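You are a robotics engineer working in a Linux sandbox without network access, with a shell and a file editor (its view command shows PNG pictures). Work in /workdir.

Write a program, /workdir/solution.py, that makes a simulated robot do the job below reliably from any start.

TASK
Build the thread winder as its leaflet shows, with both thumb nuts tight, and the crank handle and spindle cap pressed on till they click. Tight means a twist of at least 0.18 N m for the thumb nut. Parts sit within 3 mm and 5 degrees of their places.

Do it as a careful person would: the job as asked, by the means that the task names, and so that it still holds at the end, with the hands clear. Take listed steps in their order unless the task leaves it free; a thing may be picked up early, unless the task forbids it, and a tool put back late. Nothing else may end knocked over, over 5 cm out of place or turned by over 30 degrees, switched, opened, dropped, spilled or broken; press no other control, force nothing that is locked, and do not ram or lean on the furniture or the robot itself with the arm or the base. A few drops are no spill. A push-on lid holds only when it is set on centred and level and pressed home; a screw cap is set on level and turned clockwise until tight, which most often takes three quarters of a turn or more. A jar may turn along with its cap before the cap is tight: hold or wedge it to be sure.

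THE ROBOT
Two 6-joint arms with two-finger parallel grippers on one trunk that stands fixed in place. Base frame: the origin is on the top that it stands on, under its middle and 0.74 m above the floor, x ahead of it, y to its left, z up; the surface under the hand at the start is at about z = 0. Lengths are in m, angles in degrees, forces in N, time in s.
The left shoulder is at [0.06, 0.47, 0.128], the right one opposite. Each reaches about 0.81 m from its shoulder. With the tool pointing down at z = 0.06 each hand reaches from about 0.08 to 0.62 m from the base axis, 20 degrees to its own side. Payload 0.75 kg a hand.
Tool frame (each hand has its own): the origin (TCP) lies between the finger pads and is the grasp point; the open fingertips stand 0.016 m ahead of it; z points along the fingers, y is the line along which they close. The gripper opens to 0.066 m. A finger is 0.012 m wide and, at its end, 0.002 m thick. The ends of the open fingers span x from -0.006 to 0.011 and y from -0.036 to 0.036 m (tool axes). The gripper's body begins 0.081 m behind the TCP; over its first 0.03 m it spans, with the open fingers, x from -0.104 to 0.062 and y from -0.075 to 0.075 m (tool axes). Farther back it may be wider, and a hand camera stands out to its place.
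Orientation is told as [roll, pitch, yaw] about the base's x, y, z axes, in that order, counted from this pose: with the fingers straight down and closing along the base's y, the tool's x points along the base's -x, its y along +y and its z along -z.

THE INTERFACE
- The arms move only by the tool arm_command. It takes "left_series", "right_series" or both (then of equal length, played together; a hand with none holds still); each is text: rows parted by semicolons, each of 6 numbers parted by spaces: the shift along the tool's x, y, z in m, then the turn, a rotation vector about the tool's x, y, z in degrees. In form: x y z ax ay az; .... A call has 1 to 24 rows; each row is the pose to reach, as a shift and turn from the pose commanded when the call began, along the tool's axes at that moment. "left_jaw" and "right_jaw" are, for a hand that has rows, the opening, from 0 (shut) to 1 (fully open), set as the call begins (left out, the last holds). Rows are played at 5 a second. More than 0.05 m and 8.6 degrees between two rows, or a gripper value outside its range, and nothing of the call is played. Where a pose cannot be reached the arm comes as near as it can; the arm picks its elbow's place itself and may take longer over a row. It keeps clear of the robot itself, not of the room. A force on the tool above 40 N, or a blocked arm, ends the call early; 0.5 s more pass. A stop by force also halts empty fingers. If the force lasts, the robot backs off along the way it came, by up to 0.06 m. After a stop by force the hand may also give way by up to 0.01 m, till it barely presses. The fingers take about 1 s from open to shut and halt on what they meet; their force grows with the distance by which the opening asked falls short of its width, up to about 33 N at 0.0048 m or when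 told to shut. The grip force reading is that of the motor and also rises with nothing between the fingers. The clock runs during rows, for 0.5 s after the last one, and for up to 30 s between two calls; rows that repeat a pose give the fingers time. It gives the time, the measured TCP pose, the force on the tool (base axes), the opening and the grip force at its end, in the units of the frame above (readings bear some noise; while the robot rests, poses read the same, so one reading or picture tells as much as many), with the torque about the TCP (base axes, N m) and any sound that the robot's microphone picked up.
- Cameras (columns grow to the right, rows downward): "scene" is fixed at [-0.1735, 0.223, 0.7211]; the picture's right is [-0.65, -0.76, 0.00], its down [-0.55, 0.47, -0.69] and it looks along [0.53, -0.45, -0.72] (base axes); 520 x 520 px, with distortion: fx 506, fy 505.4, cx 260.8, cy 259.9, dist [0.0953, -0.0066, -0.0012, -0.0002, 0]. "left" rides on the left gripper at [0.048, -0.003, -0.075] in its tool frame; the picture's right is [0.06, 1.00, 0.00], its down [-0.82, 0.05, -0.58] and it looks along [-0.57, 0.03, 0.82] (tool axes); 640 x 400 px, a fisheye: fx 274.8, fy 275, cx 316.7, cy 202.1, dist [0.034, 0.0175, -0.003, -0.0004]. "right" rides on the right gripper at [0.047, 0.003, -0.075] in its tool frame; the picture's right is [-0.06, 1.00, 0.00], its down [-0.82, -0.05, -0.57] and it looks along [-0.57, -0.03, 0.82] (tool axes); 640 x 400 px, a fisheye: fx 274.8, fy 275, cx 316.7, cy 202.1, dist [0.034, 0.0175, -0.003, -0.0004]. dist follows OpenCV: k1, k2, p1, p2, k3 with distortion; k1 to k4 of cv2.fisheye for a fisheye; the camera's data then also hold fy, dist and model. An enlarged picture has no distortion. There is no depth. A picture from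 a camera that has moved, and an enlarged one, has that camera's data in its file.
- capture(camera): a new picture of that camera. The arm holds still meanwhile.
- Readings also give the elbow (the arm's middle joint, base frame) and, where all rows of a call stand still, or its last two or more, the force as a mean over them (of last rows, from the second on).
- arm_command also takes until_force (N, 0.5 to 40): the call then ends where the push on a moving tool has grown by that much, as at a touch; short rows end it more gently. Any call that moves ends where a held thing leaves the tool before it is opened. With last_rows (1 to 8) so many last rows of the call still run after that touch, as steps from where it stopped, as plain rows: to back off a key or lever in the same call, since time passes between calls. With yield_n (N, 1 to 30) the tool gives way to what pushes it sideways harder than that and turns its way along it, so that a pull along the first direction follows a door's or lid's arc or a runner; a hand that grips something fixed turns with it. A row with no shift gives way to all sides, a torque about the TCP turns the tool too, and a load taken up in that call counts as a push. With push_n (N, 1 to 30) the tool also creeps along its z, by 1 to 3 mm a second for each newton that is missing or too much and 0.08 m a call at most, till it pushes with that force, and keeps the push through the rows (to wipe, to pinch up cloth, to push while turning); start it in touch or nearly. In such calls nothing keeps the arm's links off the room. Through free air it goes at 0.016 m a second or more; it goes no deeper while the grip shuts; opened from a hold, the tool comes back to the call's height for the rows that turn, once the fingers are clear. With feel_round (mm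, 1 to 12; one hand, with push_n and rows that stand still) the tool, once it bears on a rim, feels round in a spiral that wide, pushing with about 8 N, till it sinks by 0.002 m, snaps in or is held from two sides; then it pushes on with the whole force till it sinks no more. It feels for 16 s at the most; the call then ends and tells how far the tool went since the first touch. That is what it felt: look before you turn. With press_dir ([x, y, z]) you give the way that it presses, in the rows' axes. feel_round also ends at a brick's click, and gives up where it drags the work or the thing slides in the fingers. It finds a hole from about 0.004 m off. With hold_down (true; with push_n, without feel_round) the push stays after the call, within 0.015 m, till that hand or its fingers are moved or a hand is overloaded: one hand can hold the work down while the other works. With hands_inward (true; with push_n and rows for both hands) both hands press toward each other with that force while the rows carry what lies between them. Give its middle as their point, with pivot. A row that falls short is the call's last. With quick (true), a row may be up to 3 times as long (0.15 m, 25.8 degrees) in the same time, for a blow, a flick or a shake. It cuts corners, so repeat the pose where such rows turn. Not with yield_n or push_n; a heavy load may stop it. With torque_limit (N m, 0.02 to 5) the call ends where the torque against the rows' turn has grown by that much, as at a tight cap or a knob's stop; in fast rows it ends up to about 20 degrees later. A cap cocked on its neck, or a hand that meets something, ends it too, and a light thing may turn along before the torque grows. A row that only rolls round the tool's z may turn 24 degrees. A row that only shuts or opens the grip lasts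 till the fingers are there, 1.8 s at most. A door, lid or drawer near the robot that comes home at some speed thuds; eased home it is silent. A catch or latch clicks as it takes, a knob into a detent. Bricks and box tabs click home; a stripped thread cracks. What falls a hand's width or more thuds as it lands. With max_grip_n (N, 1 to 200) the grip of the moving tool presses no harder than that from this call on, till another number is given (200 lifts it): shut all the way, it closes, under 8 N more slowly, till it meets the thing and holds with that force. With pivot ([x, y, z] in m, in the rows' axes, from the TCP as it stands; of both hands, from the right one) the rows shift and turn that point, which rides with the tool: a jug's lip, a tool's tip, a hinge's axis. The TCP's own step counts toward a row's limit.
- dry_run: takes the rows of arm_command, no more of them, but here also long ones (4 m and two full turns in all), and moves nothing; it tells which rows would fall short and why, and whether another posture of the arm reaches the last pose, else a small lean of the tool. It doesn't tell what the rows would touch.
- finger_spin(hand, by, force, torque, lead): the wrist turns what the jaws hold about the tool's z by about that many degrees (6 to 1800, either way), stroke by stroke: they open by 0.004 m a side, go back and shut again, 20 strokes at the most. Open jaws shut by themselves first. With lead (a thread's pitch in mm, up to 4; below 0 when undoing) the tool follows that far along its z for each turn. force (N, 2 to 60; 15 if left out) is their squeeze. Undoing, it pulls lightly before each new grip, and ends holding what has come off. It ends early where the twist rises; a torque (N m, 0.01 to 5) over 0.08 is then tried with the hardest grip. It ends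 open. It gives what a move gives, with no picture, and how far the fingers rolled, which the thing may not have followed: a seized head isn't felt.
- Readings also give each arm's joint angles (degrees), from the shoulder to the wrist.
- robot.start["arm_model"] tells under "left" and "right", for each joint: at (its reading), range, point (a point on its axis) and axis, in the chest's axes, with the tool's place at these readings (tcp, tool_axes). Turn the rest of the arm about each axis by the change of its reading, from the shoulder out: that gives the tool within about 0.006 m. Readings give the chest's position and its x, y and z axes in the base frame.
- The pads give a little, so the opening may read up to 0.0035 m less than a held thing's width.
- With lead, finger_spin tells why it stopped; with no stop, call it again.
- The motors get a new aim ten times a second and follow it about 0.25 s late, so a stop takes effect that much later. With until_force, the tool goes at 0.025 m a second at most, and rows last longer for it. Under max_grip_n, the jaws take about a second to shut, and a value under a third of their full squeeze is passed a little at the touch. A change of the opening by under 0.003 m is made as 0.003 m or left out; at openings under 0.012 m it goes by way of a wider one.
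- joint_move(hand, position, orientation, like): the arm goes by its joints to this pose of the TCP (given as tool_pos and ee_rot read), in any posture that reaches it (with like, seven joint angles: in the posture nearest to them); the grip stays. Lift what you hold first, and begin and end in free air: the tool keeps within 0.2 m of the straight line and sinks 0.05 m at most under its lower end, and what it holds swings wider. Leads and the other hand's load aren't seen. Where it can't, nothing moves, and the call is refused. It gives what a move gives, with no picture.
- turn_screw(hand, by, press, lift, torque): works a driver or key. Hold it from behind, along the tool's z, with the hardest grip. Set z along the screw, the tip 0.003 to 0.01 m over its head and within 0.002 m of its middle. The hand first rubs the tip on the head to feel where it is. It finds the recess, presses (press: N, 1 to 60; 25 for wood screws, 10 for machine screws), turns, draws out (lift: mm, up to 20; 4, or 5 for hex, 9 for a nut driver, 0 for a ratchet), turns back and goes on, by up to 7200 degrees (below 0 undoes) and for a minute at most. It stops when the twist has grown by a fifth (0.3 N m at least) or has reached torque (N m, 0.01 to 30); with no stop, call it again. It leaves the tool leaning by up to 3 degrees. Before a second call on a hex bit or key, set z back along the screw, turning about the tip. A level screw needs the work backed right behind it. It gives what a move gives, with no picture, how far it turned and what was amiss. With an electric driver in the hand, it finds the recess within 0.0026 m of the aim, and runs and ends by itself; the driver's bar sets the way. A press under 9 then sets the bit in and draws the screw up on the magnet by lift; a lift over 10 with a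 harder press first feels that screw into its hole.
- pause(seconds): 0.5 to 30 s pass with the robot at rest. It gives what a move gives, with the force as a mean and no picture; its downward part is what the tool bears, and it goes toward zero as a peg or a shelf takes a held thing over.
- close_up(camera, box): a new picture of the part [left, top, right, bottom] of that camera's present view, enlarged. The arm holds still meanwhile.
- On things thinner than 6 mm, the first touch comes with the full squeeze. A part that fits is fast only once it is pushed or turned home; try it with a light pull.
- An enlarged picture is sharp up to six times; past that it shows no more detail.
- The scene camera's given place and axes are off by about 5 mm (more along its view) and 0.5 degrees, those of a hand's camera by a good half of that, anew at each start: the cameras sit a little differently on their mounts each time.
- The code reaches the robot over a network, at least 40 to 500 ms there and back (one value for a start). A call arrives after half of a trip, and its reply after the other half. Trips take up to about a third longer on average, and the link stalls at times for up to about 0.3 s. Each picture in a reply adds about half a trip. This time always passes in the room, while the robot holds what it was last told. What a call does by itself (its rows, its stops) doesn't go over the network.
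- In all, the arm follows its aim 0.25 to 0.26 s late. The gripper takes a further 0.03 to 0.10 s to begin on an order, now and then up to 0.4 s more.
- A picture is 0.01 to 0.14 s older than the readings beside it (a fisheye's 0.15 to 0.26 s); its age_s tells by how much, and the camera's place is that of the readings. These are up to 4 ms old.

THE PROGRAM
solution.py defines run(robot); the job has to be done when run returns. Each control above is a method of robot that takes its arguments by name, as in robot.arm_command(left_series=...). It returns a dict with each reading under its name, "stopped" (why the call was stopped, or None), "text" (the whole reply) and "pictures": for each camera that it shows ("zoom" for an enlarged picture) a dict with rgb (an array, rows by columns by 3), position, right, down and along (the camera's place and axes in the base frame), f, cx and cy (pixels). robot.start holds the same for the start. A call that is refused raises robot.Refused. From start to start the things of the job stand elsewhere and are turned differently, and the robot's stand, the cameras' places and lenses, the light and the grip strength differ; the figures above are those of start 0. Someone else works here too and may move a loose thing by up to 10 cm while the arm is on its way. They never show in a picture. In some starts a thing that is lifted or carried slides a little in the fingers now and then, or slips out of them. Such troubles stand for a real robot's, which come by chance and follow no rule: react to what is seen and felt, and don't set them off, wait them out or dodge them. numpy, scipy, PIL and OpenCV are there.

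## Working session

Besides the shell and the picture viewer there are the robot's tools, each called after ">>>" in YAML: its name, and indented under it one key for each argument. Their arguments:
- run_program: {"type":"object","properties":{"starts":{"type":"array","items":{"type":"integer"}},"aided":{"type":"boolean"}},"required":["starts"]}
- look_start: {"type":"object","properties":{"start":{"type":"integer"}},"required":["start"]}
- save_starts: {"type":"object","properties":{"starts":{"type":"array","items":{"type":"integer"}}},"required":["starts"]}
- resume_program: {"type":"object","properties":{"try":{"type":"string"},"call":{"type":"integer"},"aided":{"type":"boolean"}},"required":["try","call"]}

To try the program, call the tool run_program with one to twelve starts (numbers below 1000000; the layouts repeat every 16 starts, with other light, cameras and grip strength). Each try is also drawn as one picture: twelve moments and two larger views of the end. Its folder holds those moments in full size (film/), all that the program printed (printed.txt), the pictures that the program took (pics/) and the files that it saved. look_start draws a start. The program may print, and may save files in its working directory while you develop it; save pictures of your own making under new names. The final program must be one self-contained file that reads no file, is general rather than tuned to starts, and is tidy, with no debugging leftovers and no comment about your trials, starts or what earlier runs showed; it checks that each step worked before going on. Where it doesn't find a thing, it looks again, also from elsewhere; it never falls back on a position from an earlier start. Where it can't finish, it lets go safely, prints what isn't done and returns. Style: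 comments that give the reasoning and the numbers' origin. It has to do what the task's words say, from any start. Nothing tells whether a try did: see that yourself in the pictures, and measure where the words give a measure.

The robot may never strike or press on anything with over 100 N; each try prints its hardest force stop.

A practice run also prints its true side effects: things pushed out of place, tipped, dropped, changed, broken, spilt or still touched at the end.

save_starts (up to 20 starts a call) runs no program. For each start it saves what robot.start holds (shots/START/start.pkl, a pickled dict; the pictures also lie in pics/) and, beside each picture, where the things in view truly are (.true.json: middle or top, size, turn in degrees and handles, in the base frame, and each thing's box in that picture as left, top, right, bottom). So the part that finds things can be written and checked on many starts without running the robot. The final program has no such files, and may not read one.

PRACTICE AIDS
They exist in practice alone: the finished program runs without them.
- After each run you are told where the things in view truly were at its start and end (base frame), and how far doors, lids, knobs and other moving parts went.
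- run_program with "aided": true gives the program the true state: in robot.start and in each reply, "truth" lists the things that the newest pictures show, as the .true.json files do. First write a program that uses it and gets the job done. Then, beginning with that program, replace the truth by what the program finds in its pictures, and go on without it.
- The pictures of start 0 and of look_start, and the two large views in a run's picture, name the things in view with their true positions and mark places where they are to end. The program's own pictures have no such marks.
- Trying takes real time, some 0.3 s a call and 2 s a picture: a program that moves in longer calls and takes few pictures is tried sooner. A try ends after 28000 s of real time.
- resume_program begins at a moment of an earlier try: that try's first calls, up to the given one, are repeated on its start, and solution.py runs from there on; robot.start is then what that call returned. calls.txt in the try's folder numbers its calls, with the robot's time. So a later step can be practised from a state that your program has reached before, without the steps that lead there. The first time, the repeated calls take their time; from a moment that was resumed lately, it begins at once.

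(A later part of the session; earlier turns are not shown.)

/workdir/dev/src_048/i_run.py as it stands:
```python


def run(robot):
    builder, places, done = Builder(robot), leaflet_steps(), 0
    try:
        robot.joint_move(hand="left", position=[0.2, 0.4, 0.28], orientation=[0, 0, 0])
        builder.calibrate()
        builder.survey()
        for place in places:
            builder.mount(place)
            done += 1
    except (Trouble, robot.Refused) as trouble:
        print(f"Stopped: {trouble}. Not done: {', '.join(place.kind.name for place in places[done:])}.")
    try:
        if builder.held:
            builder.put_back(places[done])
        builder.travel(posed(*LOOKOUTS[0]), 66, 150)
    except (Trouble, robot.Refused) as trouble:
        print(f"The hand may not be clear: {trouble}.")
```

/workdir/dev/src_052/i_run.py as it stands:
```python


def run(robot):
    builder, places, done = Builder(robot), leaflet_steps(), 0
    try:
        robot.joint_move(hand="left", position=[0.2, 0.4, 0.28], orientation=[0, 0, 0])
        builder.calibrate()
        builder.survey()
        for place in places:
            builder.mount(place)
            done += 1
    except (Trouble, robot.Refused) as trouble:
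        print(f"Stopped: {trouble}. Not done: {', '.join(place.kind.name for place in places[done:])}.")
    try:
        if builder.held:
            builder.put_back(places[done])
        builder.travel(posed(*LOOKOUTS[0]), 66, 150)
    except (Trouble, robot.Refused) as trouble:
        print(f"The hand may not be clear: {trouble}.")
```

```bash
cd /workdir && cat src/d_finder.py src/e_arm.py src/f_hand.py
```

```text
# ---------------------------------------------------------------- finding things

CELL = 2.0  # of the top view in which colour patches are sought
TABLE = np.dstack(np.meshgrid(np.arange(-20, 640, CELL), np.arange(-720, 260, CELL), indexing="ij"))
# Farther from the right shoulder nothing can be grasped; what lies there belongs to other work.
IN_REACH = np.linalg.norm(TABLE - (60, -470), axis=2) < 745


def colours(view):
    """Masks (1 or -1) by colour, from the logarithms of red and blue over green, counted from the table's wood.

    So counted, grey things have about (-0.15, 0.2) and yellow ones a sum under -0.3. In full sun, white
    clips in all three channels and yellow in two; the wood in one at most. Under "any" stands the tint.
    """
    if "colours" not in view.cache:
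        light = np.log(cv2.GaussianBlur(view.rgb.astype(np.float32), (0, 0), 0.7) + 8)
        tint = np.dstack([light[..., 0] - light[..., 1], light[..., 2] - light[..., 1], light.mean(2)])
        wood = tint[(abs(tint - (0.15, -0.25, 5)) < (0.14, 0.15, 1)).all(2)]
        red, blue, bright = np.moveaxis(tint - (np.median(wood, axis=0) if len(wood) else (0.11, -0.19, 5)), 2, 0)
        grey = (red - blue < -0.22) & (abs(red + blue - 0.05) < 0.15)
        yellow = (red + blue < -0.2) & (red - blue > -0.1) | (view.rgb[..., :2].min(2) > 246)
        masks = {"blue": (red < -0.24) & (blue > 0.22), "red": (red > 0.3) & (blue > 0.05),
                 "green": (red < -0.35) & (blue < 0.05), "yellow": yellow,
                 "pale": grey & (bright > -0.15) | (view.rgb.min(2) > 235), "black": grey & (bright < -0.4)}
        view.cache["colours"] = {name: np.float32(2 * mask - 1) for name, mask in masks.items()}
        view.cache["colours"]["any"] = np.float32(np.dstack([red, blue, bright / 2]))
    return view.cache["colours"]


def top_view(views, colour, height):
    """The colour's mask in the plane at that height, from above; 0 where no view shows it."""
    plane, total, weights = np.dstack([TABLE, np.full(TABLE.shape[:2], height)]), 0, 1e-3
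    for view in views:
        if "free" not in view.cache:
            coarse = np.dstack(np.meshgrid(*[np.arange(0, n, 4) + 1.5 for n in view.size])).reshape(-1, 2)
            far = apply(view.pose, 150 * unit(np.c_[(coarse - view.centre) / view.focal, np.ones(len(coarse))]))
            free = ~np.any([hidden(far, view.pose[:3, 3], solid, 1.0) for solid in view.fingers], axis=0)
            view.cache["free"] = cv2.resize(free.reshape(view.size[1] // 4, -1).astype(np.float32), tuple(view.size))
        pixels = view.project(plane)
        # A steep view counts more: less is hidden in it.
        weight = sample(view.cache["free"], pixels) * view.shows(pixels) * unit(view.pose[:3, 3] - plane)[..., 2] ** 6
        total = total + weight[..., None] * np.atleast_3d(sample(colours(view)[colour], pixels))
        weights = weights + weight[..., None]
    return total / weights


def patches(kind, views, least=0.35, any_colour=False, floor=0):
    """Poses where the views show a patch like the kind's top face, with another colour round it; best first.

    A patch of any colour scores by how much of the tint's spread lies between its face and its rim.
    """
    colour, height, length, width = kind.patch
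    level = floor + kind.lies
    plane = top_view(views, "any" if any_colour else colour, level + height)
    extent = int((np.hypot(length, width) + 10) / CELL)
    grid = CELL * np.dstack(np.meshgrid(*[np.arange(-extent, extent + 1)] * 2, indexing="ij"))
    yaws = np.arange(0, np.pi, min(0.12, 7 / length)) if length else [0.0]
    if width == 0:  # the leaflet faces the robot, so its foot runs across
        yaws = np.pi / 2 + np.arange(-0.5, 0.5, 0.025)

    def mean(image, *areas):
        kernel = sum(sign * area / area.sum() for sign, area in areas) / 2
        return np.atleast_3d(cv2.filter2D(image, -1, kernel, borderType=cv2.BORDER_CONSTANT))

    scores = []
    for yaw in yaws:
        along, aside = np.moveaxis(grid @ rot([0, 0, yaw])[:2, :2], 2, 0)
        out = np.maximum(abs(along) - length, abs(aside) - width) if length else np.hypot(along, aside) - width
        face, rim = out < -0.5, (out > 2) & (out < 8)
        if width == 0:
            face, rim = [(abs(along) < length) & (abs(aside - middle) < 5) for middle in (-5, 7)]
        step = mean(plane, (1, face), (-1, rim))
        if any_colour:
            variance = mean(plane ** 2, (1, face), (1, rim)) - mean(plane, (1, face), (1, rim)) ** 2
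            step = step ** 2 / (variance.sum(2, keepdims=True) + 0.003)
        scores.append(step.sum(2))
    turn, score = np.argmax(scores, axis=0), np.max(scores, axis=0)
    peaks = np.argwhere(IN_REACH & (score > least) & (score == cv2.dilate(score, np.ones((9, 9)))))
    found = [(score[i, j], flat(*TABLE[i, j], level, yaws[turn[i, j]] - (np.pi / 2 if width == 0 else 0)))
             for i, j in peaks]
    return sorted(found, key=lambda f: -f[0])


def identify(kind, pose, views, others=(), shift=2.5, tilt=0.3):
    """Fits the kind near a patch; the patch tells nothing of a turn, or only of half a turn."""
    long = kind.patch[2] > 0
    if long:
        turns, yaw = [0] if kind.name == "leaflet" else [0, np.pi], 3
    else:
        # The guide's thin eye draws a fit in only from close by.
        count = int(np.ceil(kind.period / (15 if kind.name == "thread guide" else 45) / DEG - 0.01)) or 1
        turns, yaw = np.arange(count) * kind.period / count, kind.period / count / DEG / 2
    doubt = spread(2 * shift if long else shift, tilt, yaw, 0.6 * shift + 0.4 * kind.lies + 0.15 * tilt)
    fits = [locate(kind.shape, pose @ flat(yaw=turn), views, doubt, others, tries=1 + long) for turn in turns]
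    return max(fits, key=lambda fit: fit.share)


def any_way_up(kind, spot, views, others):
    """Fits a part that may have tumbled; on its side, the way it points is found before its roll.

    A nut on its head shows all the edges of an upright one and its boss besides, so their number counts too.
    """
    doubt = np.array([1.5, 4, 4, 10 * DEG, DEG, DEG])  # lying so, its x axis points down
    sides = [locate(kind.shape, kind.tipped(spot, 1, heading * DEG), views, doubt, others, tries=1)
             for heading in range(0, 360, 20)]
    poses = [max(sides, key=lambda fit: fit.share).pose]
    poses += [kind.tipped(spot, quarters, 0) for quarters in range(0, len(kind.falls), 2)]
    fits = [identify(kind, pose, views, others, 3, 1) for pose in poses]
    log("    postures", np.array([fit.share for fit in fits]), [fit.count for fit in fits])  # dev
    return max(fits, key=lambda fit: fit.share ** 2 * fit.count)


def recognise(views, things, misses, fallen, any_colour=False, floor=0):
    """The things, and with them what the views show of each kind that is still missing.

    A patch's score and the share of matching edges sum to 1.3 to 1.9 for a part, and seldom to
    more than 1.2 for what only looks like it. Without the colour's help, nearly all rests on the edges.
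    The misses are places where a closer look did not find what was expected; others go before them.
    The fallen kinds need not be upright. Only they are sought on a floor above the table, where they
    may also lean on something.
    """
    things, (tries, share, total) = list(things), (9, 0.65, 1.05) if any_colour else (4, 0.47, 1.2)
    if floor:
        tries, total = 9, 1.0
    for kind in fallen if floor else KINDS.values():
        wanted, found = kind.count - sum(thing.kind is kind for thing in things), []
        solids = [solid for thing in things for solid in thing.solids()]
        free = [(score, pose) for score, pose in (patches(kind, views, 0.35, any_colour, floor) if wanted > 0 else ())
                if not any(hidden(pose[None, :3, 3] + UP, pose[:3, 3] + 300 * UP, solid, 0)[0] for solid in solids)]
        for score, pose in free[:wanted + tries]:
            if kind in fallen and kind.falls:
                fit = any_way_up(kind, pose[:3, 3], views, solids)
            else:
                fit = identify(kind, pose, views, solids, tilt=20 if floor else 0.3)
            log("    candidate", kind.name, "%.2f %.2f n %d" % (score, fit.share, fit.count), fit.pose[:3, 3])  # dev
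            fresh = all(norm((fit.pose - other)[:2, 3]) > kind.patch[3] for _, other in found)
            missed = sum(miss.kind is kind and norm((fit.pose - miss.pose)[:2, 3]) < 10 for miss in misses)
            if fresh and fit.share > share and fit.count > 40 and score + fit.share > total and not (floor and missed):
                found.append((fit.share + score * (not any_colour) - 0.5 * missed, fit.pose))
            if sum(merit > 1.5 for merit, _ in found) >= wanted:
                break
        things += [Thing(kind, pose) for _, pose in sorted(found, key=lambda f: -f[0])[:wanted]]
    return things


# ---------------------------------------------------------------- the arm

JOINTS = [0, 1, 3, 4, 5, 6]  # the third of the seven readings is no joint


class Kinematics:
    """The arm's joints as the start's model gives them."""

    def __init__(self, start, side):
        model, chest = start["arm_model"][side], 1000 * np.array(start["chest position"])
        self.zero = DEG * np.array(model["at"])[JOINTS]
        self.limits = DEG * np.array(model["range"])[JOINTS].T
        self.axes = unit(np.array(model["axis"])[JOINTS])
        self.points = 1000 * np.array(model["point"])[JOINTS] + chest
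        self.tool = frame(nearest_rotation(np.transpose(model["tool_axes"])), 1000 * np.array(model["tcp"]) + chest)

    def forward(self, joints):
        """The tool's pose and its Jacobian."""
        turn, shift, axes, points = np.eye(3), np.zeros(3), [], []
        for axis, point, angle in zip(self.axes, self.points, joints - self.zero):
            axes.append(turn @ axis)
            points.append(turn @ point + shift)
            turn = turn @ rot(axis * angle)
            shift = points[-1] - turn @ point
        pose = frame(turn, shift) @ self.tool
        return pose, np.c_[np.cross(axes, pose[:3, 3] - points), axes].T

    def solve(self, goal, joints):
        """The joint angles near the given ones that reach the goal, or None."""
        for _ in range(30):
            pose, jacobian = self.forward(joints)
            error = np.r_[goal[:3, 3] - pose[:3, 3], rotvec(goal[:3, :3] @ pose[:3, :3].T)]
            if norm(error[:3]) < 0.002 and norm(error[3:]) < 1e-5:
                return joints
            step = np.linalg.solve(jacobian, error)
            joints = joints + step / max(1, abs(step).max() / 0.4)
        return None


class Calibration:
    """Joint offsets and the camera's mount, fitted so that all views of the base agree.

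    The readings are off by degrees, but nearly all of that is one fixed offset in each joint.
    """

    def __init__(self, kinematics, mount):
        self.kinematics, self.offsets = kinematics, np.zeros(6)
        self.mount = self.finger_mount = mount
        self.base, self.sightings = None, []

    def add(self, joints, camera, fit):
        """Takes in the base as fitted from this camera pose."""
        seen = inv(fit.pose) @ camera
        # Neighbouring edge points err alike, hence the factor; 0.3 mm and 0.08 degrees is the arm's play.
        lever = carried(fit.pose, camera)
        doubt = 8 * lever @ inv(fit.information + np.diag(spread(30, 10, 10) ** -2)) @ lever.T
        weight = inv(doubt + np.diag(spread(0.3, 0.08, 0.08) ** 2))
        self.sightings.append((joints, seen, weight))
        self.base = fit.pose if self.base is None else self.base
        for _ in range(4):
            self.improve()

    def improve(self):
        # Ties to what is known beforehand: small offsets, the mount as seen at the fingers, and
        # a base that lies flat on the table.
        doubts = np.r_[np.full(6, 3 * DEG), spread(0.5, 0.3, 0.3), spread(1e3, 0.05, 1e3, 0.5)]
        level = flat(*self.base[:2, 3], 0, yaw_of(self.base))
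        known = np.r_[self.offsets, untwist(inv(self.finger_mount) @ self.mount), untwist(inv(level) @ self.base)]
        normal, pull = np.diag(doubts ** -2), -known / doubts ** 2
        for joints, seen, weight in self.sightings:
            tool, jacobian = self.kinematics.forward(joints + self.offsets)
            camera = tool @ self.mount
            error = untwist(inv(camera) @ self.base @ seen)
            effect = np.c_[carried(frame(at=tool[:3, 3]), camera) @ jacobian, np.eye(6), -carried(self.base, camera)]
            trust = weight / (1 + error @ weight @ error / 20)
            normal += effect.T @ trust @ effect
            pull += effect.T @ trust @ error
        step = np.linalg.solve(normal, pull).reshape(-1, 6)
        self.offsets = self.offsets + step[0]
        self.mount = self.mount @ twist(step[1])
        self.base = self.base @ twist(step[2])


def carried(source, target):
    """Turns a small twist of one frame into that of another frame which is fixed to it."""
    between = inv(target) @ source
    matrix = np.kron(np.eye(2), between[:3, :3])
    matrix[:3, 3:] = np.cross(between[:3, 3], between[:3, :3].T).T
    return matrix


class Hand:
    """The right arm, steered joint by joint, and its camera.

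    A joint rests anywhere within the slack of its friction around its aim plus a sag. So each move
    aims past the goal by that slack, and its last row goes back to the middle, where nothing creeps.
    The sag changes with posture and load, and is learnt from where the joints come to rest.
    """

    SLACK = DEG * np.array([0.3, 0.6, 0.42, 0.15, 0.15, 0.2])  # half the gap between rests from either side
    SAG = DEG * np.array([0, 1.0, 0.55, 0, 0, 0])  # the middle of that gap, on average over the table
    STIFFNESS = 1000 * np.array([70, 115, 130, 70, 22, 22])  # N mm a radian, from pressing on the table

    def __init__(self, robot):
        self.robot, self.kinematics = robot, Kinematics(robot.start, "right")
        self.clicks = 0
        self.take(robot.start)
        self.forget_aim()
        self.lens = View(robot.start["pictures"]["right"])
        self.calibration = Calibration(self.kinematics, inv(self.kinematics.forward(self.read)[0]) @ self.lens.pose)

    def take(self, reply):
        """The tool's pose is read more finely than the joints are, so they are worked back from it."""
        axes = Rotation.from_euler("xyz", reply["right_ee_rot"], degrees=True).as_matrix() @ DOWN
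        rough = DEG * np.array(reply["right_joint angles"])[JOINTS]
        fine = self.kinematics.solve(frame(axes, 1000 * np.array(reply["right_tool_pos"])), rough)
        self.read = rough if fine is None else fine
        self.reply, self.gap = reply, 1000 * reply["right_finger_gap"]
        self.twist = -axes[:, 2] @ reply["right_torque"]  # N m against a clockwise roll
        self.clicks += "snap" in str(reply.get("heard"))
        return reply

    def forget_aim(self):
        """Rows count from the robot's own aim, which no reading tells; stops and many grips shift it."""
        self.sag = self.SAG
        self.aim, self.aim_known = self.read - self.sag, False

    @property
    def joints(self):
        return self.read + self.calibration.offsets

    @property
    def pose(self):
        return self.kinematics.forward(self.joints)[0]

    def reach(self, goal, near=None, margin=DEG):
        """Joint angles for the pose, or None.

        Plans keep off the joints' ends, and 7 mm short of a straight arm; but a joint that is already
        near its end may stay there.
        """
        ends = self.kinematics.limits + self.calibration.offsets
        low, high = ends + margin * np.array([[3, 3, 17, 3, 3, 3], [-3, -3, -3, -3, -8, -3]])
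        if near is None:
            dx, dy, _ = apply(goal, (0, 0, -200)) - self.kinematics.points[0]
            bearing = np.arctan2(dy, dx)
            near = np.array([bearing, 0.5, 1.1, 0, 1.6, wrap(bearing - yaw_of(goal @ frame(DOWN)))])
        else:
            low, high = np.clip([np.minimum(low, near - DEG), np.maximum(high, near + DEG)], *ends)
        joints = self.kinematics.solve(goal, near)
        return joints if joints is not None and (joints > low).all() and (joints < high).all() else None

    def play(self, aims, pace=40, **options):
        """Plays joint aims as rows, with more rows between them to stay under the 50 mm and 8.6 degrees allowed."""
        forward, rows, last = self.kinematics.forward, [], self.aim
        for aim in aims:
            speeds = np.array([forward(joints)[1] @ (aim - last) for joints in np.linspace(last, aim, 5)])
            count = int(np.linalg.norm(speeds.reshape(-1, 2, 3) / [[pace], [7.4 * DEG]], axis=2).max()) + 1
            rows += list(np.linspace(last, aim, count + 1)[1:])
            last = aim
        for part in np.array_split(rows, (len(rows) + 23) // 24):
            back = inv(forward(self.aim)[0])
            steps = [untwist(back @ forward(aim)[0]) / np.repeat([1000, DEG], 3) for aim in part]
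            series = "; ".join(" ".join(f"{value:.6f}" for value in step) for step in steps)
            self.take(self.robot.arm_command(right_series=series, **options))
            self.aim = part[-1]
            log("      play", len(part), "t", self.reply["time_s"], "F", self.reply["right_contact_force"], "gap %.1f" % self.gap, "off", (self.read - self.aim - self.sag) / DEG, self.reply["stopped"] or "", *extra(self.reply))  # dev
            if self.reply["stopped"] or "out of reach" in self.reply["text"]:
                self.forget_aim()
                return False
        return True

    def swing(self, pose):
        """Goes by the joints to a pose as it is read; the aim is then known for certain."""
        angles = Rotation.from_matrix(pose[:3, :3] @ DOWN).as_euler("xyz", degrees=True)
        self.take(self.robot.joint_move(hand="right", position=list(pose[:3, 3] / 1000), orientation=list(angles),
                                        like=self.reply["right_joint angles"]))
        aim = self.kinematics.solve(pose, self.read)
        self.aim, self.aim_known = self.read - self.sag if aim is None else aim, True
        self.rest()

    def follow(self, path, learn=True, **options):
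        """Moves through the joint angles of the path."""
        aims, last = [], self.joints
        for joints in path:
            way = np.sign(joints - last) * (abs(joints - last) > 0.06 * DEG)
            middle = joints - self.calibration.offsets - self.sag
            aims.append(middle + way * self.SLACK)
            last = joints
        done = self.play(aims + [aims[-1], middle], **options)
        miss = path[-1] - self.joints
        if done and learn and abs(miss).max() < 2 * DEG:
            self.sag = self.sag - 0.3 * miss * abs(way)
        return done

    def through(self, poses):
        path = [self.joints]
        for pose in poses:
            path.append(self.reach(pose, path[-1], 0))
            if path[-1] is None:
                raise Trouble("a pose on the way is out of reach")
        return path[1:]

    def line(self, goal, step=12, **options):
        """Moves the tool straight to the pose."""
        start = self.pose
        change = untwist(inv(start) @ goal)
        shares = np.linspace(0, 1, int(max(norm(change[:3]) / step, norm(change[3:]) / (7 * DEG))) + 2)[1:]
        return self.follow(self.through([start @ twist(share * change) for share in shares]), **options)

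    def error(self, goal, points):
        """How far the worst of these points of the tool is from its place; height counts a third."""
        return np.linalg.norm((apply(self.pose, points) - apply(goal, points)) * (1, 1, 1 / 3), axis=1).max()

    def settle(self, goal, points, within, tries=5, learn=True):
        """Moves to the pose again and again, until the points lie within that of their places; gives the error.

        In free air a large error shrinks by a third each time. If it stays, something is in the way.
        """
        going, errors = self.line(goal, learn=learn), [np.inf, self.error(goal, points)]
        for _ in range(tries):
            if not going or errors[-1] < within or errors[-1] > 0.9 * errors[-2] > 3.2:
                break
            going = self.line(goal)
            errors.append(self.error(goal, points))
        log("    settle", np.array(errors[1:]), "sag", self.sag / DEG)  # dev
        return errors[-1]

    def press(self, goal, force):
        """Aims at the pose with a downward force on top; aiming deeper instead would push sideways too."""
        joints = self.through([goal])[0]
        give = force * self.kinematics.forward(joints)[1][2] / self.STIFFNESS
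        aim = joints - self.calibration.offsets - self.sag - give
        return self.play([aim, aim], pace=3)

    def jaws(self, gap, **options):
        self.play([self.aim], right_jaw=min(gap / 66, 1), **options)
        return self.gap

    def roll(self, poses, gap):
        """Sets the fingers and gives them 0.6 s, then rolls through the poses; the wrist stays wound up."""
        path = self.through(poses)
        way = np.sign(path[-1][5] - self.joints[5]) * np.eye(6)[5]
        aims = [joints - self.calibration.offsets - self.sag + way * self.SLACK for joints in path]
        if gap is None:
            return self.play(aims)
        return self.play([self.aim] * 3 + aims, right_jaw=gap / 66)

    def rest(self):
        self.take(self.robot.pause(seconds=0.5))

    def box(self, points, least=90):
        """A square part of the camera's picture that holds the points."""
        self.lens.pose = self.pose @ self.calibration.mount
        pixels = self.lens.project(np.asarray(points))
        half = np.clip(np.ptp(pixels, axis=0).max() / 2 + 8, least, 180)
        middle = np.clip((pixels.min(0) + pixels.max(0)) / 2, np.array([60, 0]) + half, np.array([580, 400]) - half)
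        return [int(v) for v in np.r_[middle - half, middle + half]]

    def look(self, *boxes):
        """Enlarged pictures (the whole one for None); taken again if a joint slipped meanwhile."""
        for _ in range(3):
            before = self.pose
            views = [View(self.robot.close_up(camera="right", box=box)["pictures"]["zoom"] if box else
                          self.robot.capture(camera="right")["pictures"]["right"]) for box in boxes]
            self.rest()
            if self.error(before, [(0, 0, 60)]) < 0.5:
                break
            log("    look again", self.error(before, [(0, 0, 60)]))  # dev
        for view in views:
            view.pose = self.pose @ self.calibration.mount
            view.fingers = [moved(solid, self.pose) for solid in finger_shape(self.gap).solids]
        return views
```

```bash
cd /workdir && cat src/g_plan.py src/i_run.py
```

```text
# ---------------------------------------------------------------- planning

PAD = 4.5  # the middle of the pads lies this far off the tool's axis, toward the camera
BODY = [corners((-104, 62), (-75, 75), (-81, -111)),  # as the robot's data give it
        corners((30, 68), (-22, 22), (-62, -100)),  # the camera
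        corners((-55, 55), (-55, 55), (-111, -245))]  # the wrist


class Room:
    """Tells how far the gripper, and what it holds, stay from the things, the table and the robot itself.

    The robot's own limits are from dry runs: the first joint stops at 76.7 degrees and the elbow at
    161 (at 156 with the forearm rolled), a slim outline of the gripper is kept out of an eight-sided
    block about the arm's foot, and the camera's mast stands at the origin.
    """

    MAST = np.array([(0, 0, z, 50) for z in range(0, 400, 15)])

    def __init__(self, hand, things, gap, load=()):
        self.hand, self.bulk = hand, np.concatenate([thing.bulk() for thing in things] + [self.MAST])
        solids = finger_shape(gap).solids + [hull(box) for box in BODY] + list(load)
        self.planes, self.starts = np.concatenate(solids), np.cumsum([0] + [len(solid) for solid in solids[:-1]])
        self.tips = corners((0.5, 10.5), (-gap / 2 - 1.6, gap / 2 + 1.6), [16])
        self.outline = corners((-25, 31), (-68, 68), [-83]) + corners((-102, -60, 50), (-21, 21), [-81])
        for back in range(0, 91, 15):
            side = gap / 2 - 1 + 0.3 * back
            self.outline += corners((2.8 - 0.36 * back, 2.8 + 0.28 * back), (-side, side), [16 - back])

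    def own(self, joints):
        """The robot goes by the aim, not by where the arm truly is."""
        kinematics, aim = self.hand.kinematics, joints - self.hand.calibration.offsets - self.hand.sag
        x, y, z = abs(apply(kinematics.forward(aim)[0], self.outline) - kinematics.points[0] * (1, 1, 0)).T
        foot = np.max([x - 114, y - 103, (x + y) / np.sqrt(2) - 120, z - 92.4], axis=0).min()
        return min(foot, 400 * (76.3 * DEG - aim[0]), 200 * ((160.5 - 6 * np.sin(aim[3]) ** 2) * DEG - aim[2]))

    def at(self, joints, floor=-np.inf):
        """What lies wholly under the floor does not count. For the fingertips, 0.5 mm over the table is plenty."""
        tool = self.hand.kinematics.forward(joints)[0]
        near = (self.bulk[:, 2] > floor) & (np.hypot(*(self.bulk[:, :2] - tool[:2, 3]).T) < 260)
        points = apply(inv(tool), self.bulk[near, :3])
        distances = np.maximum.reduceat(points @ self.planes[:, :3].T + self.planes[:, 3], self.starts, axis=1)
        things = (distances.min(1) - self.bulk[near, 3]).min(initial=99)
        body, tips = [apply(tool, points)[:, 2].min() for points in (np.concatenate(BODY), self.tips)]
        return min(things, body, 11 + 6 * tips, self.own(joints))

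    def ease(self, floor, tool, *aways):
        """The room on the straight ways between the poses: 14 mm are plenty, and under 2 mm is a risk."""
        joints = self.hand.reach(tool)
        ends = [None if joints is None else self.hand.reach(away, joints) for away in aways]
        if any(end is None for end in ends):
            return -99
        steps = [joints] + [step for end in ends for step in np.linspace(end, joints, 3, False)]
        # A wrist near the end of its roll and a nearly straight elbow leave little for corrections.
        roll, elbow = abs(joints[5]) / DEG, min(step[2] for step in steps) / DEG
        strain = 0.005 * roll + 0.1 * max(0, roll - 150) + 0.5 * max(0, roll - 164) + 0.15 * max(0, 35 - elbow)
        room = min(14, *[self.at(step, floor) for step in steps])
        return room - 3 * max(0, 2 - room) - strain


def posed(x, y, z, pitch=0, yaw=0):
    """A pose of the tool, with the angles in degrees."""
    return frame(rot([0, 0, yaw * DEG]) @ rot([0, pitch * DEG, 0]) @ DOWN, (x, y, z))


def lifted(pose, by):
    return flat(z=by) @ pose


def backed(tool, by):
    return tool @ flat(z=-by)


class Grasp:
    """The tool's pose on a part; a positive pitch leans the body toward the camera's side."""

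    def __init__(self, kind, grip, yaw, pitch):
        axes = rot([0, 0, yaw]) @ rot([0, -pitch, 0]) @ DOWN
        depth = np.clip((kind.height - grip.tips) / 2, 3, 8)
        tool = frame(axes, (grip.x, 0, 0) - axes @ (PAD, 0, 16 - depth))
        self.tool = lifted(tool, grip.tips - apply(tool, [(0, 0, 16), (11, 0, 16)])[:, 2].min())
        self.grip, self.hover = grip, max(45, kind.height - grip.tips + 15)

    def ease(self, room, part, rise):
        """The room for coming at the part in that pose along the tool, and for lifting it."""
        tool = part @ self.tool
        lowest = part[2, 3] + self.grip.tips - self.grip.opening / 2 * np.sin(tilt_of(part))
        return room.ease(lowest, tool, backed(tool, self.hover), *[lifted(tool, rise)][:rise > 0])


class Tipping:
    """A grasp on a fallen part, and the tool's pose in which to set that down again.

    Leaning by 40 degrees one way or by 50 the other, the gripper's body stays 6 mm over the table; from
    the one lean to the other the part tips by a quarter turn. Where there is no room to come at it so,
    it is first moved, as it lies, to a spot that has the room.
    """

    LEANS = ((40, 0), (-50, 180))  # pitch, and yaw from the way that the part points
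    SPOTS = corners(range(160, 441, 40), range(-540, -19, 40), [0])  # where the parts are laid out

    def __init__(self, hand, thing, others):
        kind, quarters = thing.kind, thing.quarters
        self.grip, self.hover = kind.grips[0], 45
        room, (middle, heading) = Room(hand, others, self.grip.opening), self.lying(thing)
        headings = heading + np.arange(0, 360, 360 if quarters == 1 else self.grip.across)

        def ease(room, *where):
            tool = self.pinch(*where)
            return room.ease(-np.inf, tool, backed(tool, self.hover), lifted(tool, 25))

        def best_lean(leans, at, headings):
            return max((ease(room, at, pitch, h + yaw), pitch, h + yaw) for pitch, yaw in leans for h in headings)

        first, pitch, yaw = best_lean(self.LEANS, middle, headings)
        tips = first > 2
        if not tips:
            first, pitch, yaw = best_lean([(p, y) for p in (0, 15, -15, 30, -30) for y in (0, 180)], middle, headings)
        self.pitch, self.turn = pitch, yaw - heading
        self.aim(thing)
        loaded = Room(hand, others, self.grip.width + 10, [moved(solid, inv(self.tool)) for solid in kind.shape.solids])
        best, then = -70, -10 - pitch if tips else pitch
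        note = 0  # dev
        # The nearest spots come first, of those that leave the part 40 mm to roll.
        crowded = [np.hypot(*(room.bulk[:, :2] - spot[:2]).T).min() < 40 for spot in self.SPOTS]
        for _, _, spot in sorted(zip(crowded, np.linalg.norm(self.SPOTS - middle, axis=1), self.SPOTS)):
            at = spot + kind.falls[quarters - tips] * UP
            for turn in range(0, 360, 30):
                score = ease(loaded, at, then, yaw + turn)
                if score > best and not tips:
                    score = min(score, best_lean(self.LEANS, at, headings[:1] + turn)[0])
                if score > best:
                    best, self.end = score, self.pinch(at, then, yaw + turn)
                    note = (*at, then, yaw + turn)  # dev
            if best > 4:
                break
        log("  tipping", kind.name, "quarters", quarters, "tips", tips, "first %.1f" % first, pitch, "%.0f" % yaw, "best %.1f" % best, np.array(note), "from", middle)  # dev
        if min(first, best) < -3:
            raise Trouble(f"there is no room to stand the {kind.name} up")

    @staticmethod
    def pinch(at, pitch, yaw):
        """The tool's pose with the ends of the pads at that point."""
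        return posed(*at, pitch, yaw) @ flat(-5.5, 0, -13.5)

    @staticmethod
    def lying(thing):
        """The part's middle and the way that it points, in degrees."""
        x, y, _ = thing.pose[:3, 2 if thing.quarters == 1 else 0]
        return apply(thing.pose, thing.kind.falls[0] * UP), np.arctan2(y, x) / DEG

    def aim(self, thing):
        """The fingers stay level, however the part has rolled about its axis."""
        middle, heading = self.lying(thing)
        self.tool = inv(thing.pose) @ self.pinch(middle, self.pitch, heading + self.turn)


def raised(hand, joints, level):
    """The same pose at that height, drawn in toward the shoulder as far as the reach asks."""
    pose = hand.kinematics.forward(joints)[0]
    inward = np.r_[unit((hand.kinematics.points[0] - pose[:3, 3])[:2]), 0]
    for shift in range(0, 240, 12):
        found = hand.reach(frame(at=shift * inward + UP * max(level - pose[2, 3], 0)) @ pose, joints)
        if found is not None:
            return found
    return joints


def between(a, b, step=2.5 * DEG):
    """Joint angles from a to b; the wrist's joints swing things less than the arm's do."""
    return np.linspace(a, b, int(abs((b - a) * (1, 1, 1, 0.4, 0.4, 0.4)).max() / step) + 2)[1:]


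def route(hand, room, goal, least=0):
    """Up, across and down to the goal's joint angles, no higher than it takes to pass with room to spare."""
    start, ways = hand.joints, []
    low = min(hand.kinematics.forward(joints)[0][2, 3] for joints in (start, goal))
    ends = room.at(start), room.at(goal)
    for rise in [r for r in (0, 20, 45, 75, 110, 150) if r >= least]:
        way = [start, raised(hand, start, low + rise), raised(hand, goal, low + rise), goal]
        steps = np.concatenate([between(a, b) for a, b in zip(way[:-1], way[1:])])
        places = np.array([hand.kinematics.forward(joints)[0][:3, 3] for joints in (start, *steps, goal)])
        # 18 mm are wanted on the way, and less only close to an end that has less itself.
        wanted = np.min([0.8 * end + 0.15 * np.linalg.norm(places[1:-1] - place, axis=1)
                         for end, place in zip(ends, places[[0, -1]])], axis=0)
        ways.append((min(np.array([room.at(joints) for joints in steps]) - np.minimum(wanted, 18)), way))
        if ways[-1][0] >= 0:
            break
    log("    route rise", rise, "spare %.1f" % max(w[0] for w in ways), "ends", np.array(ends))  # dev
    return max(ways, key=lambda way: way[0])[1][1:]




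def run(robot):
    builder, places, done = Builder(robot), leaflet_steps(), 0
    try:
        # The right arm reaches everything, so the left one only gets out of its way.
        robot.joint_move(hand="left", position=[0.2, 0.4, 0.28], orientation=[0, 0, 0])
        builder.calibrate()
        builder.survey()
        for place in places:
            builder.mount(place)
            done += 1
    except (Trouble, robot.Refused) as trouble:
        print(f"Stopped: {trouble}. Not done: {', '.join(place.kind.name for place in places[done:])}.")
    try:
        if builder.held:
            builder.put_back(places[done])
        builder.travel(posed(*LOOKOUTS[0]), 66, 150)
    except (Trouble, robot.Refused) as trouble:
        print(f"The hand may not be clear: {trouble}.")
```

```bash
cd /workdir && sed -n 1,340p src/h_build.py
```

```text
# ---------------------------------------------------------------- the job

class Place:
    """Where a part goes: on which host, where its underside ends and first meets the pin, and at what turn.

    snug is where it first fits closely; proud is how far it stays over its seat until it is fastened.
    """

    def __init__(self, name, host, xy, seat, entry, yaw=None, snug=None, proud=0.0):
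        self.kind, self.host, self.xy, self.seat, self.entry = KINDS[name], host, xy, seat, entry
        self.snug, self.proud = snug or entry, proud
        self.yaw = None if yaw is None else yaw * DEG
        self.thing, self.end = None, self.yaw or 0.0  # the part, once it is on or over its pin, and its turn
        self.sits, self.clicked, self.turned = False, False, 0
        self.highest = proud + 5  # seen from above, a seated part measures up to 3.5 too high


def on_pin(name, seat, yaw=None, pin=None, proud=0.0):
    x, y, _, tip = PINS[pin or name]
    return Place(name, "base", (x, y), seat, tip, yaw, proud=proud)


def leaflet_steps():
    """The gears' turns put a tooth of the white gear into a gap on either side."""
    return [on_pin("red gear", 17.8, 7.5), on_pin("green gear", 17.8, 15), on_pin("white gear", 17.8, 0),
            on_pin("sleeve", 16, pin="stud A"), on_pin("sleeve", 16, pin="stud B"),
            Place("bridge", "base", (-39.55, 0.35), 33.1, 116.8, 0, snug=58.8),
            on_pin("thumb nut", 40.6, pin="stud A", proud=5.6), on_pin("thumb nut", 40.6, pin="stud B", proud=5.6),
            Place("core", "green gear", (0, 0), 26, 99), Place("crank", "red gear", (0, 0), 41, 52, 0, proud=2.0),
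            Place("cap", "green gear", (0, 0), 89.5, 99, proud=2.0),
            on_pin("tension disc", 16), on_pin("tension disc", 25), on_pin("thread guide", 16, 0), on_pin("spool", 16)]


# The tries at a pin, as x, y and the way of a small turn: twice as measured, then 1 mm to each side.
NUDGES = [(0, 0, 0), (0, 0, 0), (1, 0, 1), (-1, 0, -1), (0, 1, 1), (0, -1, -1)]
FINGERS, WIDE = [190, 90, 450, 350], [140, 0, 500, 360]  # parts of the picture: the fingers, and all that is sharp
# From this height the open fingers leave a strip of table free that is 210 wide; the strips cover the arm's reach.
LOOKOUTS = [(270, -220, 270, 15), (330, -220, 250, -10), (270, -35, 235, 10),
            (270, -420, 270, 15), (280, -560, 270, 10)]
# Turned and shifted, so that the fingers and the tall parts hide other places.
MORE_LOOKOUTS = [(280, -520, 260, 10, -50), (300, -360, 260, 10, 50), (300, -140, 260, 10, -50), (250, -60, 250, 0, 50)]


class Builder:
    def __init__(self, robot):
        self.hand, self.things, self.misses = Hand(robot), [], []
        self.fallen = set()  # the kinds of which a part has slipped out of the fingers
        self.held = None  # the thing in the fingers; with it go its grasp, its pose in the tool and its home
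        self.grasp = self.hold = self.home = None

    def named(self, name):
        return [thing for thing in self.things if thing.kind.name == name]

    @property
    def base(self):
        return self.named("base")[0]

    def others(self, thing=None):
        return [other for other in self.things if other is not thing and other is not self.held]

    def seat(self, place, yaw):
        """The part's pose in its place; the yaw counts from the base's x."""
        host = self.named(place.host)[0].pose
        return host @ flat(*place.xy, place.seat, yaw - yaw_of(inv(self.base.pose) @ host))

    # ---- looking

    def screens(self, thing, views):
        """The solids that may stand between the camera and the thing."""
        points = thing.bulk()[::3, :3]
        return [solid for other in self.things if other is not thing for solid in other.solids()
                if any(hidden(points, view.pose[:3, 3], solid, 6).any() for view in views)]

    def fit(self, thing, views, doubt, least=0.45, guesses=()):
        """The thing's pose. A true fit matches 0.6 to 0.9 of the edges; with less, it is sought more widely."""
        screens, best = self.screens(thing, views), Fit(None)
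        for pose, wider in [(thing.pose, 1), (thing.pose, 4)] + [(guess, 2) for guess in guesses]:
            fit = locate(thing.kind.shape, pose, views, doubt * wider, screens, tries=1 + wider)
            if fit.share > best.share + 0.1:
                best = fit
                log("    fit", thing.kind.name, wider, "share %.2f n %d" % (fit.share, fit.count), "moved", vec(inv(thing.pose) @ fit.pose), "sd", np.sqrt(np.diag(inv(fit.information / 8 + np.diag(doubt ** -2)))) / np.repeat([1, DEG], 3))  # dev
            if best.share > 0.6:
                break
        snap(thing.kind.name, views, [(thing.kind.shape, thing.pose if best.pose is None else best.pose, screens)])  # dev
        if best.share < least:
            self.misses.append(Thing(thing.kind, thing.pose))
            raise Trouble(f"the {thing.kind.name} is not where it should be")
        return best.pose

    def measure(self, thing, views, doubt, least):
        """Fits the thing at any turn; of the turns that look alike, the one nearest to its old turn is kept."""
        kind, before = thing.kind, thing.pose
        if 0 < kind.period < 2 * np.pi:
            thing.pose = identify(kind, before, views, self.screens(thing, views), doubt[0], 0.5).pose
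        pose = self.fit(thing, views, doubt, least)
        turn = yaw_of(inv(before) @ pose)
        thing.pose = pose @ flat(yaw=(wrap(turn, kind.period) if kind.period else 0) - turn)

    def shift_base(self, pose):
        change = pose @ inv(self.base.pose)
        for thing in self.things:
            if thing.fitted:
                thing.pose = change @ thing.pose

    def find_base(self, views, shift, tilt):
        """The best fit at the likeliest patches; glare can take the base's colour away."""
        kind = KINDS["base"]
        found = patches(kind, views, 0.25)[:2] + patches(kind, views, 0.25, any_colour=True)[:1]
        fits = [identify(kind, pose, views, (), shift, tilt) for _, pose in found]
        log("  base", np.array([f.share for f in fits]))  # dev
        return max(fits, key=lambda fit: fit.share, default=Fit(None))

    def find_mount(self):
        """The camera sits up to 12 mm off its stated place; the fingers, whose shape is known, tell where."""
        hand, calibration = self.hand, self.hand.calibration
        for lookout in LOOKOUTS:
            hand.swing(posed(*lookout))
            view = hand.look(FINGERS)[0]
            view.pose, view.fingers = calibration.mount, []
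            fit = locate(finger_shape(hand.gap), np.eye(4), [view], spread(4.5, 0.7, 0.7), enough=0.9, tries=5)
            log("  fingers", fit.share, vec(fit.pose))  # dev
            if fit.share > 0.82:  # a true fit matches over 0.93 of the edges, a false one under 0.7
                calibration.mount = calibration.finger_mount = inv(fit.pose) @ calibration.mount
                return
        raise Trouble("the hand's camera does not show the fingers")

    def calibrate(self):
        """Finds the base, and calibrates the arm on views of it from all sides."""
        hand, calibration = self.hand, self.hand.calibration
        self.find_mount()
        for lookout in LOOKOUTS + MORE_LOOKOUTS:
            hand.swing(posed(*lookout))
            views = hand.look(None)
            fit = self.find_base(views, 8, 3)
            if fit.share > 0.63:  # a true fit matches over 0.75, one with the ends swapped under 0.56
                break
        else:
            raise Trouble("the base is nowhere to be seen")
        calibration.add(hand.read, views[0].pose, fit)
        x, y = calibration.base[:2, 3]
        for lookout in ((x - 20, y, 150), (x, y + 50, 150, 0, -90), (x, y - 50, 150, 0, 90), (x, y + 60, 150, 20, -60),
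                        (x + 20, y - 200, 270, 15)):
            hand.swing(posed(*lookout))
            views = hand.look(None)
            fit = locate(KINDS["base"].shape, calibration.base, views, spread(6, 2, 2), tries=4)
            log("  calib share %.2f" % fit.share, vec(inv(calibration.base) @ fit.pose))  # dev
            if fit.share > 0.55:
                calibration.add(hand.read, views[0].pose, fit)
        if len(calibration.sightings) < 4:
            raise Trouble("too few views of the base could be used")
        self.things = [Thing(KINDS["base"], calibration.base, True)]
        log("  offsets", calibration.offsets / DEG, "mount", vec(inv(calibration.finger_mount) @ calibration.mount))  # dev

    def survey(self, thorough=False):
        """Finds the base and all loose things anew.

        What is missing is sought from further lookouts, then by its shape alone, and last on the base's plate.
        """
        hand, views = self.hand, []
        for lookouts in [LOOKOUTS + MORE_LOOKOUTS] if thorough else [LOOKOUTS, MORE_LOOKOUTS]:
            for pose in [posed(*lookout) for lookout in lookouts]:
                if hand.reach(pose) is not None:
                    self.travel(pose, 66, 150 * (hand.pose[2, 3] < 200))
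                    views += hand.look(WIDE)
            try:
                self.shift_base(self.fit(self.base, views, spread(2, 0.1, 1, 1)))
            except Trouble:
                fit = self.find_base(views, 2.5, 0.3)
                if fit.share > 0.35:
                    self.shift_base(fit.pose)
            known = [thing for thing in self.things if thing.fitted or not thing.kind.count]
            self.things = recognise(views, known, self.misses, self.fallen)
            missing = [kind.name for kind in KINDS.values() if len(self.named(kind.name)) < kind.count]
            log("  survey: missing", missing, [(t.kind.name, *t.pose[:2, 3].round().tolist()) for t in self.things if not t.fitted])  # dev
            if not missing:
                return
        self.things = recognise(views, self.things, self.misses, self.fallen, any_colour=True)
        self.things = recognise(views, self.things, self.misses, self.fallen, floor=16)

    # ---- moving

    def load(self):
        return [moved(solid, self.hold) for solid in self.held.kind.shape.solids] if self.held else []

    def check_hold(self):
        """Fingers that have lost their part close on nothing."""
        slidelog(self)  # dev
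        if self.held and self.hand.gap < self.grasp.grip.width - 5:
            lost, self.held = self.held, None
            self.things.remove(lost)
            self.fallen.add(lost.kind)
            raise Trouble(f"the {lost.kind.name} slipped out of the fingers")

    def travel(self, goal, gap=None, rise=0):
        """Takes the tool to the pose, over whatever is in the way."""
        hand = self.hand
        joints = hand.reach(goal)
        if joints is None:
            raise Trouble("a pose is out of reach")
        if not hand.aim_known:
            hand.swing(hand.kinematics.forward(hand.aim)[0])
        way = route(hand, Room(hand, self.others(), max(hand.gap, gap or 0), self.load()), joints, rise)
        # The arm trails its aim; a corner that is given twice is not cut.
        arrived = hand.follow([way[0], way[0], way[1], way[1], way[2]], **({"right_jaw": gap / 66} if gap else {}))
        self.check_hold()
        if not arrived:
            raise Trouble("the arm was stopped on its way")

    # ---- taking a part

    def choose(self, thing, place):
        """The grasp, and the part's turn in its place, that leave the most room at both ends.

        A lean costs 1 mm of room for every 4 degrees, so that the tool stands upright where it can.
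        """
        kind, others = thing.kind, self.others(thing)
        best = (-70, None, None)
        for grip in kind.grips:
            taking, leaving = Room(self.hand, others, grip.opening), Room(self.hand, others, grip.width + 8)
            turns = np.arange(0, 360, grip.across) * DEG
            ends = turns if place.yaw is None else place.yaw + np.arange(0, 2 * np.pi, kind.period)
            if place.thing:  # on its pin it is turned no farther than it has to be
                now = yaw_of(inv(self.base.pose) @ thing.pose)
                ends = [min(ends, key=lambda end: abs(wrap(end - now)))]
            for pitch in (0, 8, -8, 15, -15, 22, -22, 30, -30, 38, -38, 45):
                cost, known = 0.25 * abs(pitch) + grip.cost, {}
                if best[0] > 13 - cost:
                    break
                for turn in turns:
                    grasp = Grasp(kind, grip, turn, pitch * DEG)
                    first = grasp.ease(taking, thing.pose, 0)
                    for end in ends if first - cost > best[0] - 1 else ():
                        key = round(wrap(turn + end) / (5 * DEG))
                        if key not in known:
                            known[key] = grasp.ease(leaving, self.seat(place, end), place.entry - place.seat + 14)
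                        score = min(first, known[key]) + 0.05 * (first + known[key] - 28) - cost
                        if score > best[0]:
                            best = (score, grasp, end)
                            note = (kind.grips.index(grip), pitch, turn / DEG, end / DEG, first, known[key])  # dev
        if best[1] is None:
            raise Trouble(f"the {kind.name} is out of reach")
        log("  choose", kind.name, "score %.1f" % best[0], "grip,pitch,turn,end,src,dst", np.array(note), "at", thing.pose[:3, 3])  # dev
        self.note = note  # dev
        return best[1:]

    def approach(self, thing, place):
        """Hovers over the part and measures it; if it lies otherwise than was thought, the grasp is chosen anew."""
        hand, kind = self.hand, thing.kind
        for _ in range(3):
            grasp, end = self.choose(thing, place)
            planned = thing.pose @ grasp.tool
            self.travel(backed(planned, grasp.hover), grasp.grip.opening)
            views = hand.look(hand.box(thing.bulk()[:, :3]))
            leaning = 0.2 * tilt_of(thing.pose) / DEG
            self.measure(thing, views, spread(3, 0.5 + leaning, 3 * bool(kind.period), 2), 0.5)
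            change = untwist(inv(planned) @ thing.pose @ grasp.tool)
            if norm(change[:3]) < 7 and norm(change[3:]) < 8 * DEG:
                break
        return grasp, end

    def close_on(self, thing, grasp):
        """Shuts the fingers on the part and gives its pose in the tool; if they are held up, they try a bit higher."""
        hand, sag = self.hand, self.hand.sag
        for goal in [lifted(thing.pose @ grasp.tool, rise) for rise in (0, 2.5)]:
            hand.line(backed(goal, grasp.hover))
            if hand.settle(goal, [(0, 0, 10)], 1.0, 8) < 3:
                break
            hand.sag = sag  # what held the fingers up was no sag
            hand.line(backed(goal, grasp.hover), learn=False)
        else:
            raise Trouble(f"the fingers do not get at the {thing.kind.name}")
        hand.jaws(0)
        log("  gripped", hand.gap, hand.reply["right_grasp_force"])  # dev
        if abs(hand.gap - grasp.grip.width + 1.2) > 3:  # the pads give by 1.2
            raise Trouble(f"the fingers missed the {thing.kind.name}")
        hold = inv(hand.pose) @ thing.pose
        hold[1, 3] -= apply(hold, (grasp.grip.x, 0, 0))[1]  # the fingers have centred it
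        return hold

    def let_go(self, gap, back):
        """Opens the fingers and draws them back along the tool or, if the arm cannot do that, up and away."""
        hand = self.hand
        hand.jaws(gap)
        if hand.reach(backed(hand.pose, back), hand.joints, DEG / 2) is None:
            self.travel(posed(*LOOKOUTS[0]), rise=150)
        else:
            hand.line(backed(hand.pose, back))

    def pick(self, thing, grasp, lift):
        """Grasps and lifts the part; the sticks under the bridge come to light only now."""
        hand, kind = self.hand, thing.kind
        self.hold = self.close_on(thing, grasp)
        self.held, self.grasp = thing, grasp
        if not thing.fitted:
            self.home = thing.pose
        if kind.name == "bridge" and not thing.fitted and thing.pose[2, 3] > 5 and not self.named("rest"):
            self.things.append(Thing(KINDS["rest"], thing.pose))
        thing.fitted = False
        slidelog(self)  # dev
        away = hand.reach(lifted(hand.pose, lift), hand.joints)
        hand.line(backed(hand.pose, 25) if away is None else lifted(hand.pose, lift))
        self.check_hold()

    def set_down(self, pose, rise=0):
        goal = pose @ inv(self.hold)
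        self.travel(lifted(goal, 20), rise=rise)
        self.hand.settle(lifted(goal, 5), [(0, 0, 10)], 1.5, 2)
        self.hand.line(lifted(goal, -0.5), learn=False)
        self.release()

    def stand_up(self, thing, place):
        """Looks closely at a part that may have tumbled, and tips it up until it stands.

        Between its two leans the wrist swings the fingers 75 mm lower, so the way is a high one.
        """
        hand, kind, sure = self.hand, thing.kind, False
        for _ in range(7):
            grasp = Tipping(hand, thing, self.others(thing)) if thing.quarters else self.choose(thing, place)[0]
            self.travel(backed(thing.pose @ grasp.tool, grasp.hover), grasp.grip.opening, 150)
            views = hand.look(hand.box(thing.bulk()[:, :3]))
            takes, sure = sure and thing.quarters, True
            if not takes:
                spot = apply(thing.pose, kind.falls[0] * UP) - kind.falls[thing.quarters] * UP
                thing.pose = any_way_up(kind, spot, views, self.screens(thing, views)).pose
            thing.pose = self.fit(thing, views, spread(2, 1, 2), 0.5)
            if not thing.quarters:
                return
            if takes:
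                grasp.aim(thing)
                self.pick(thing, grasp, 25)
                self.set_down(grasp.end @ inv(grasp.tool), 150)
        raise Trouble(f"the {kind.name} does not stand up")

    # ---- setting it in its place

    def vantage(self, above, host, entry, tried):
        """A free pose near the one above the place, from which the host's edges fix its entry best.

        The same view would repeat the same error, so poses that were tried come last.
        """
```

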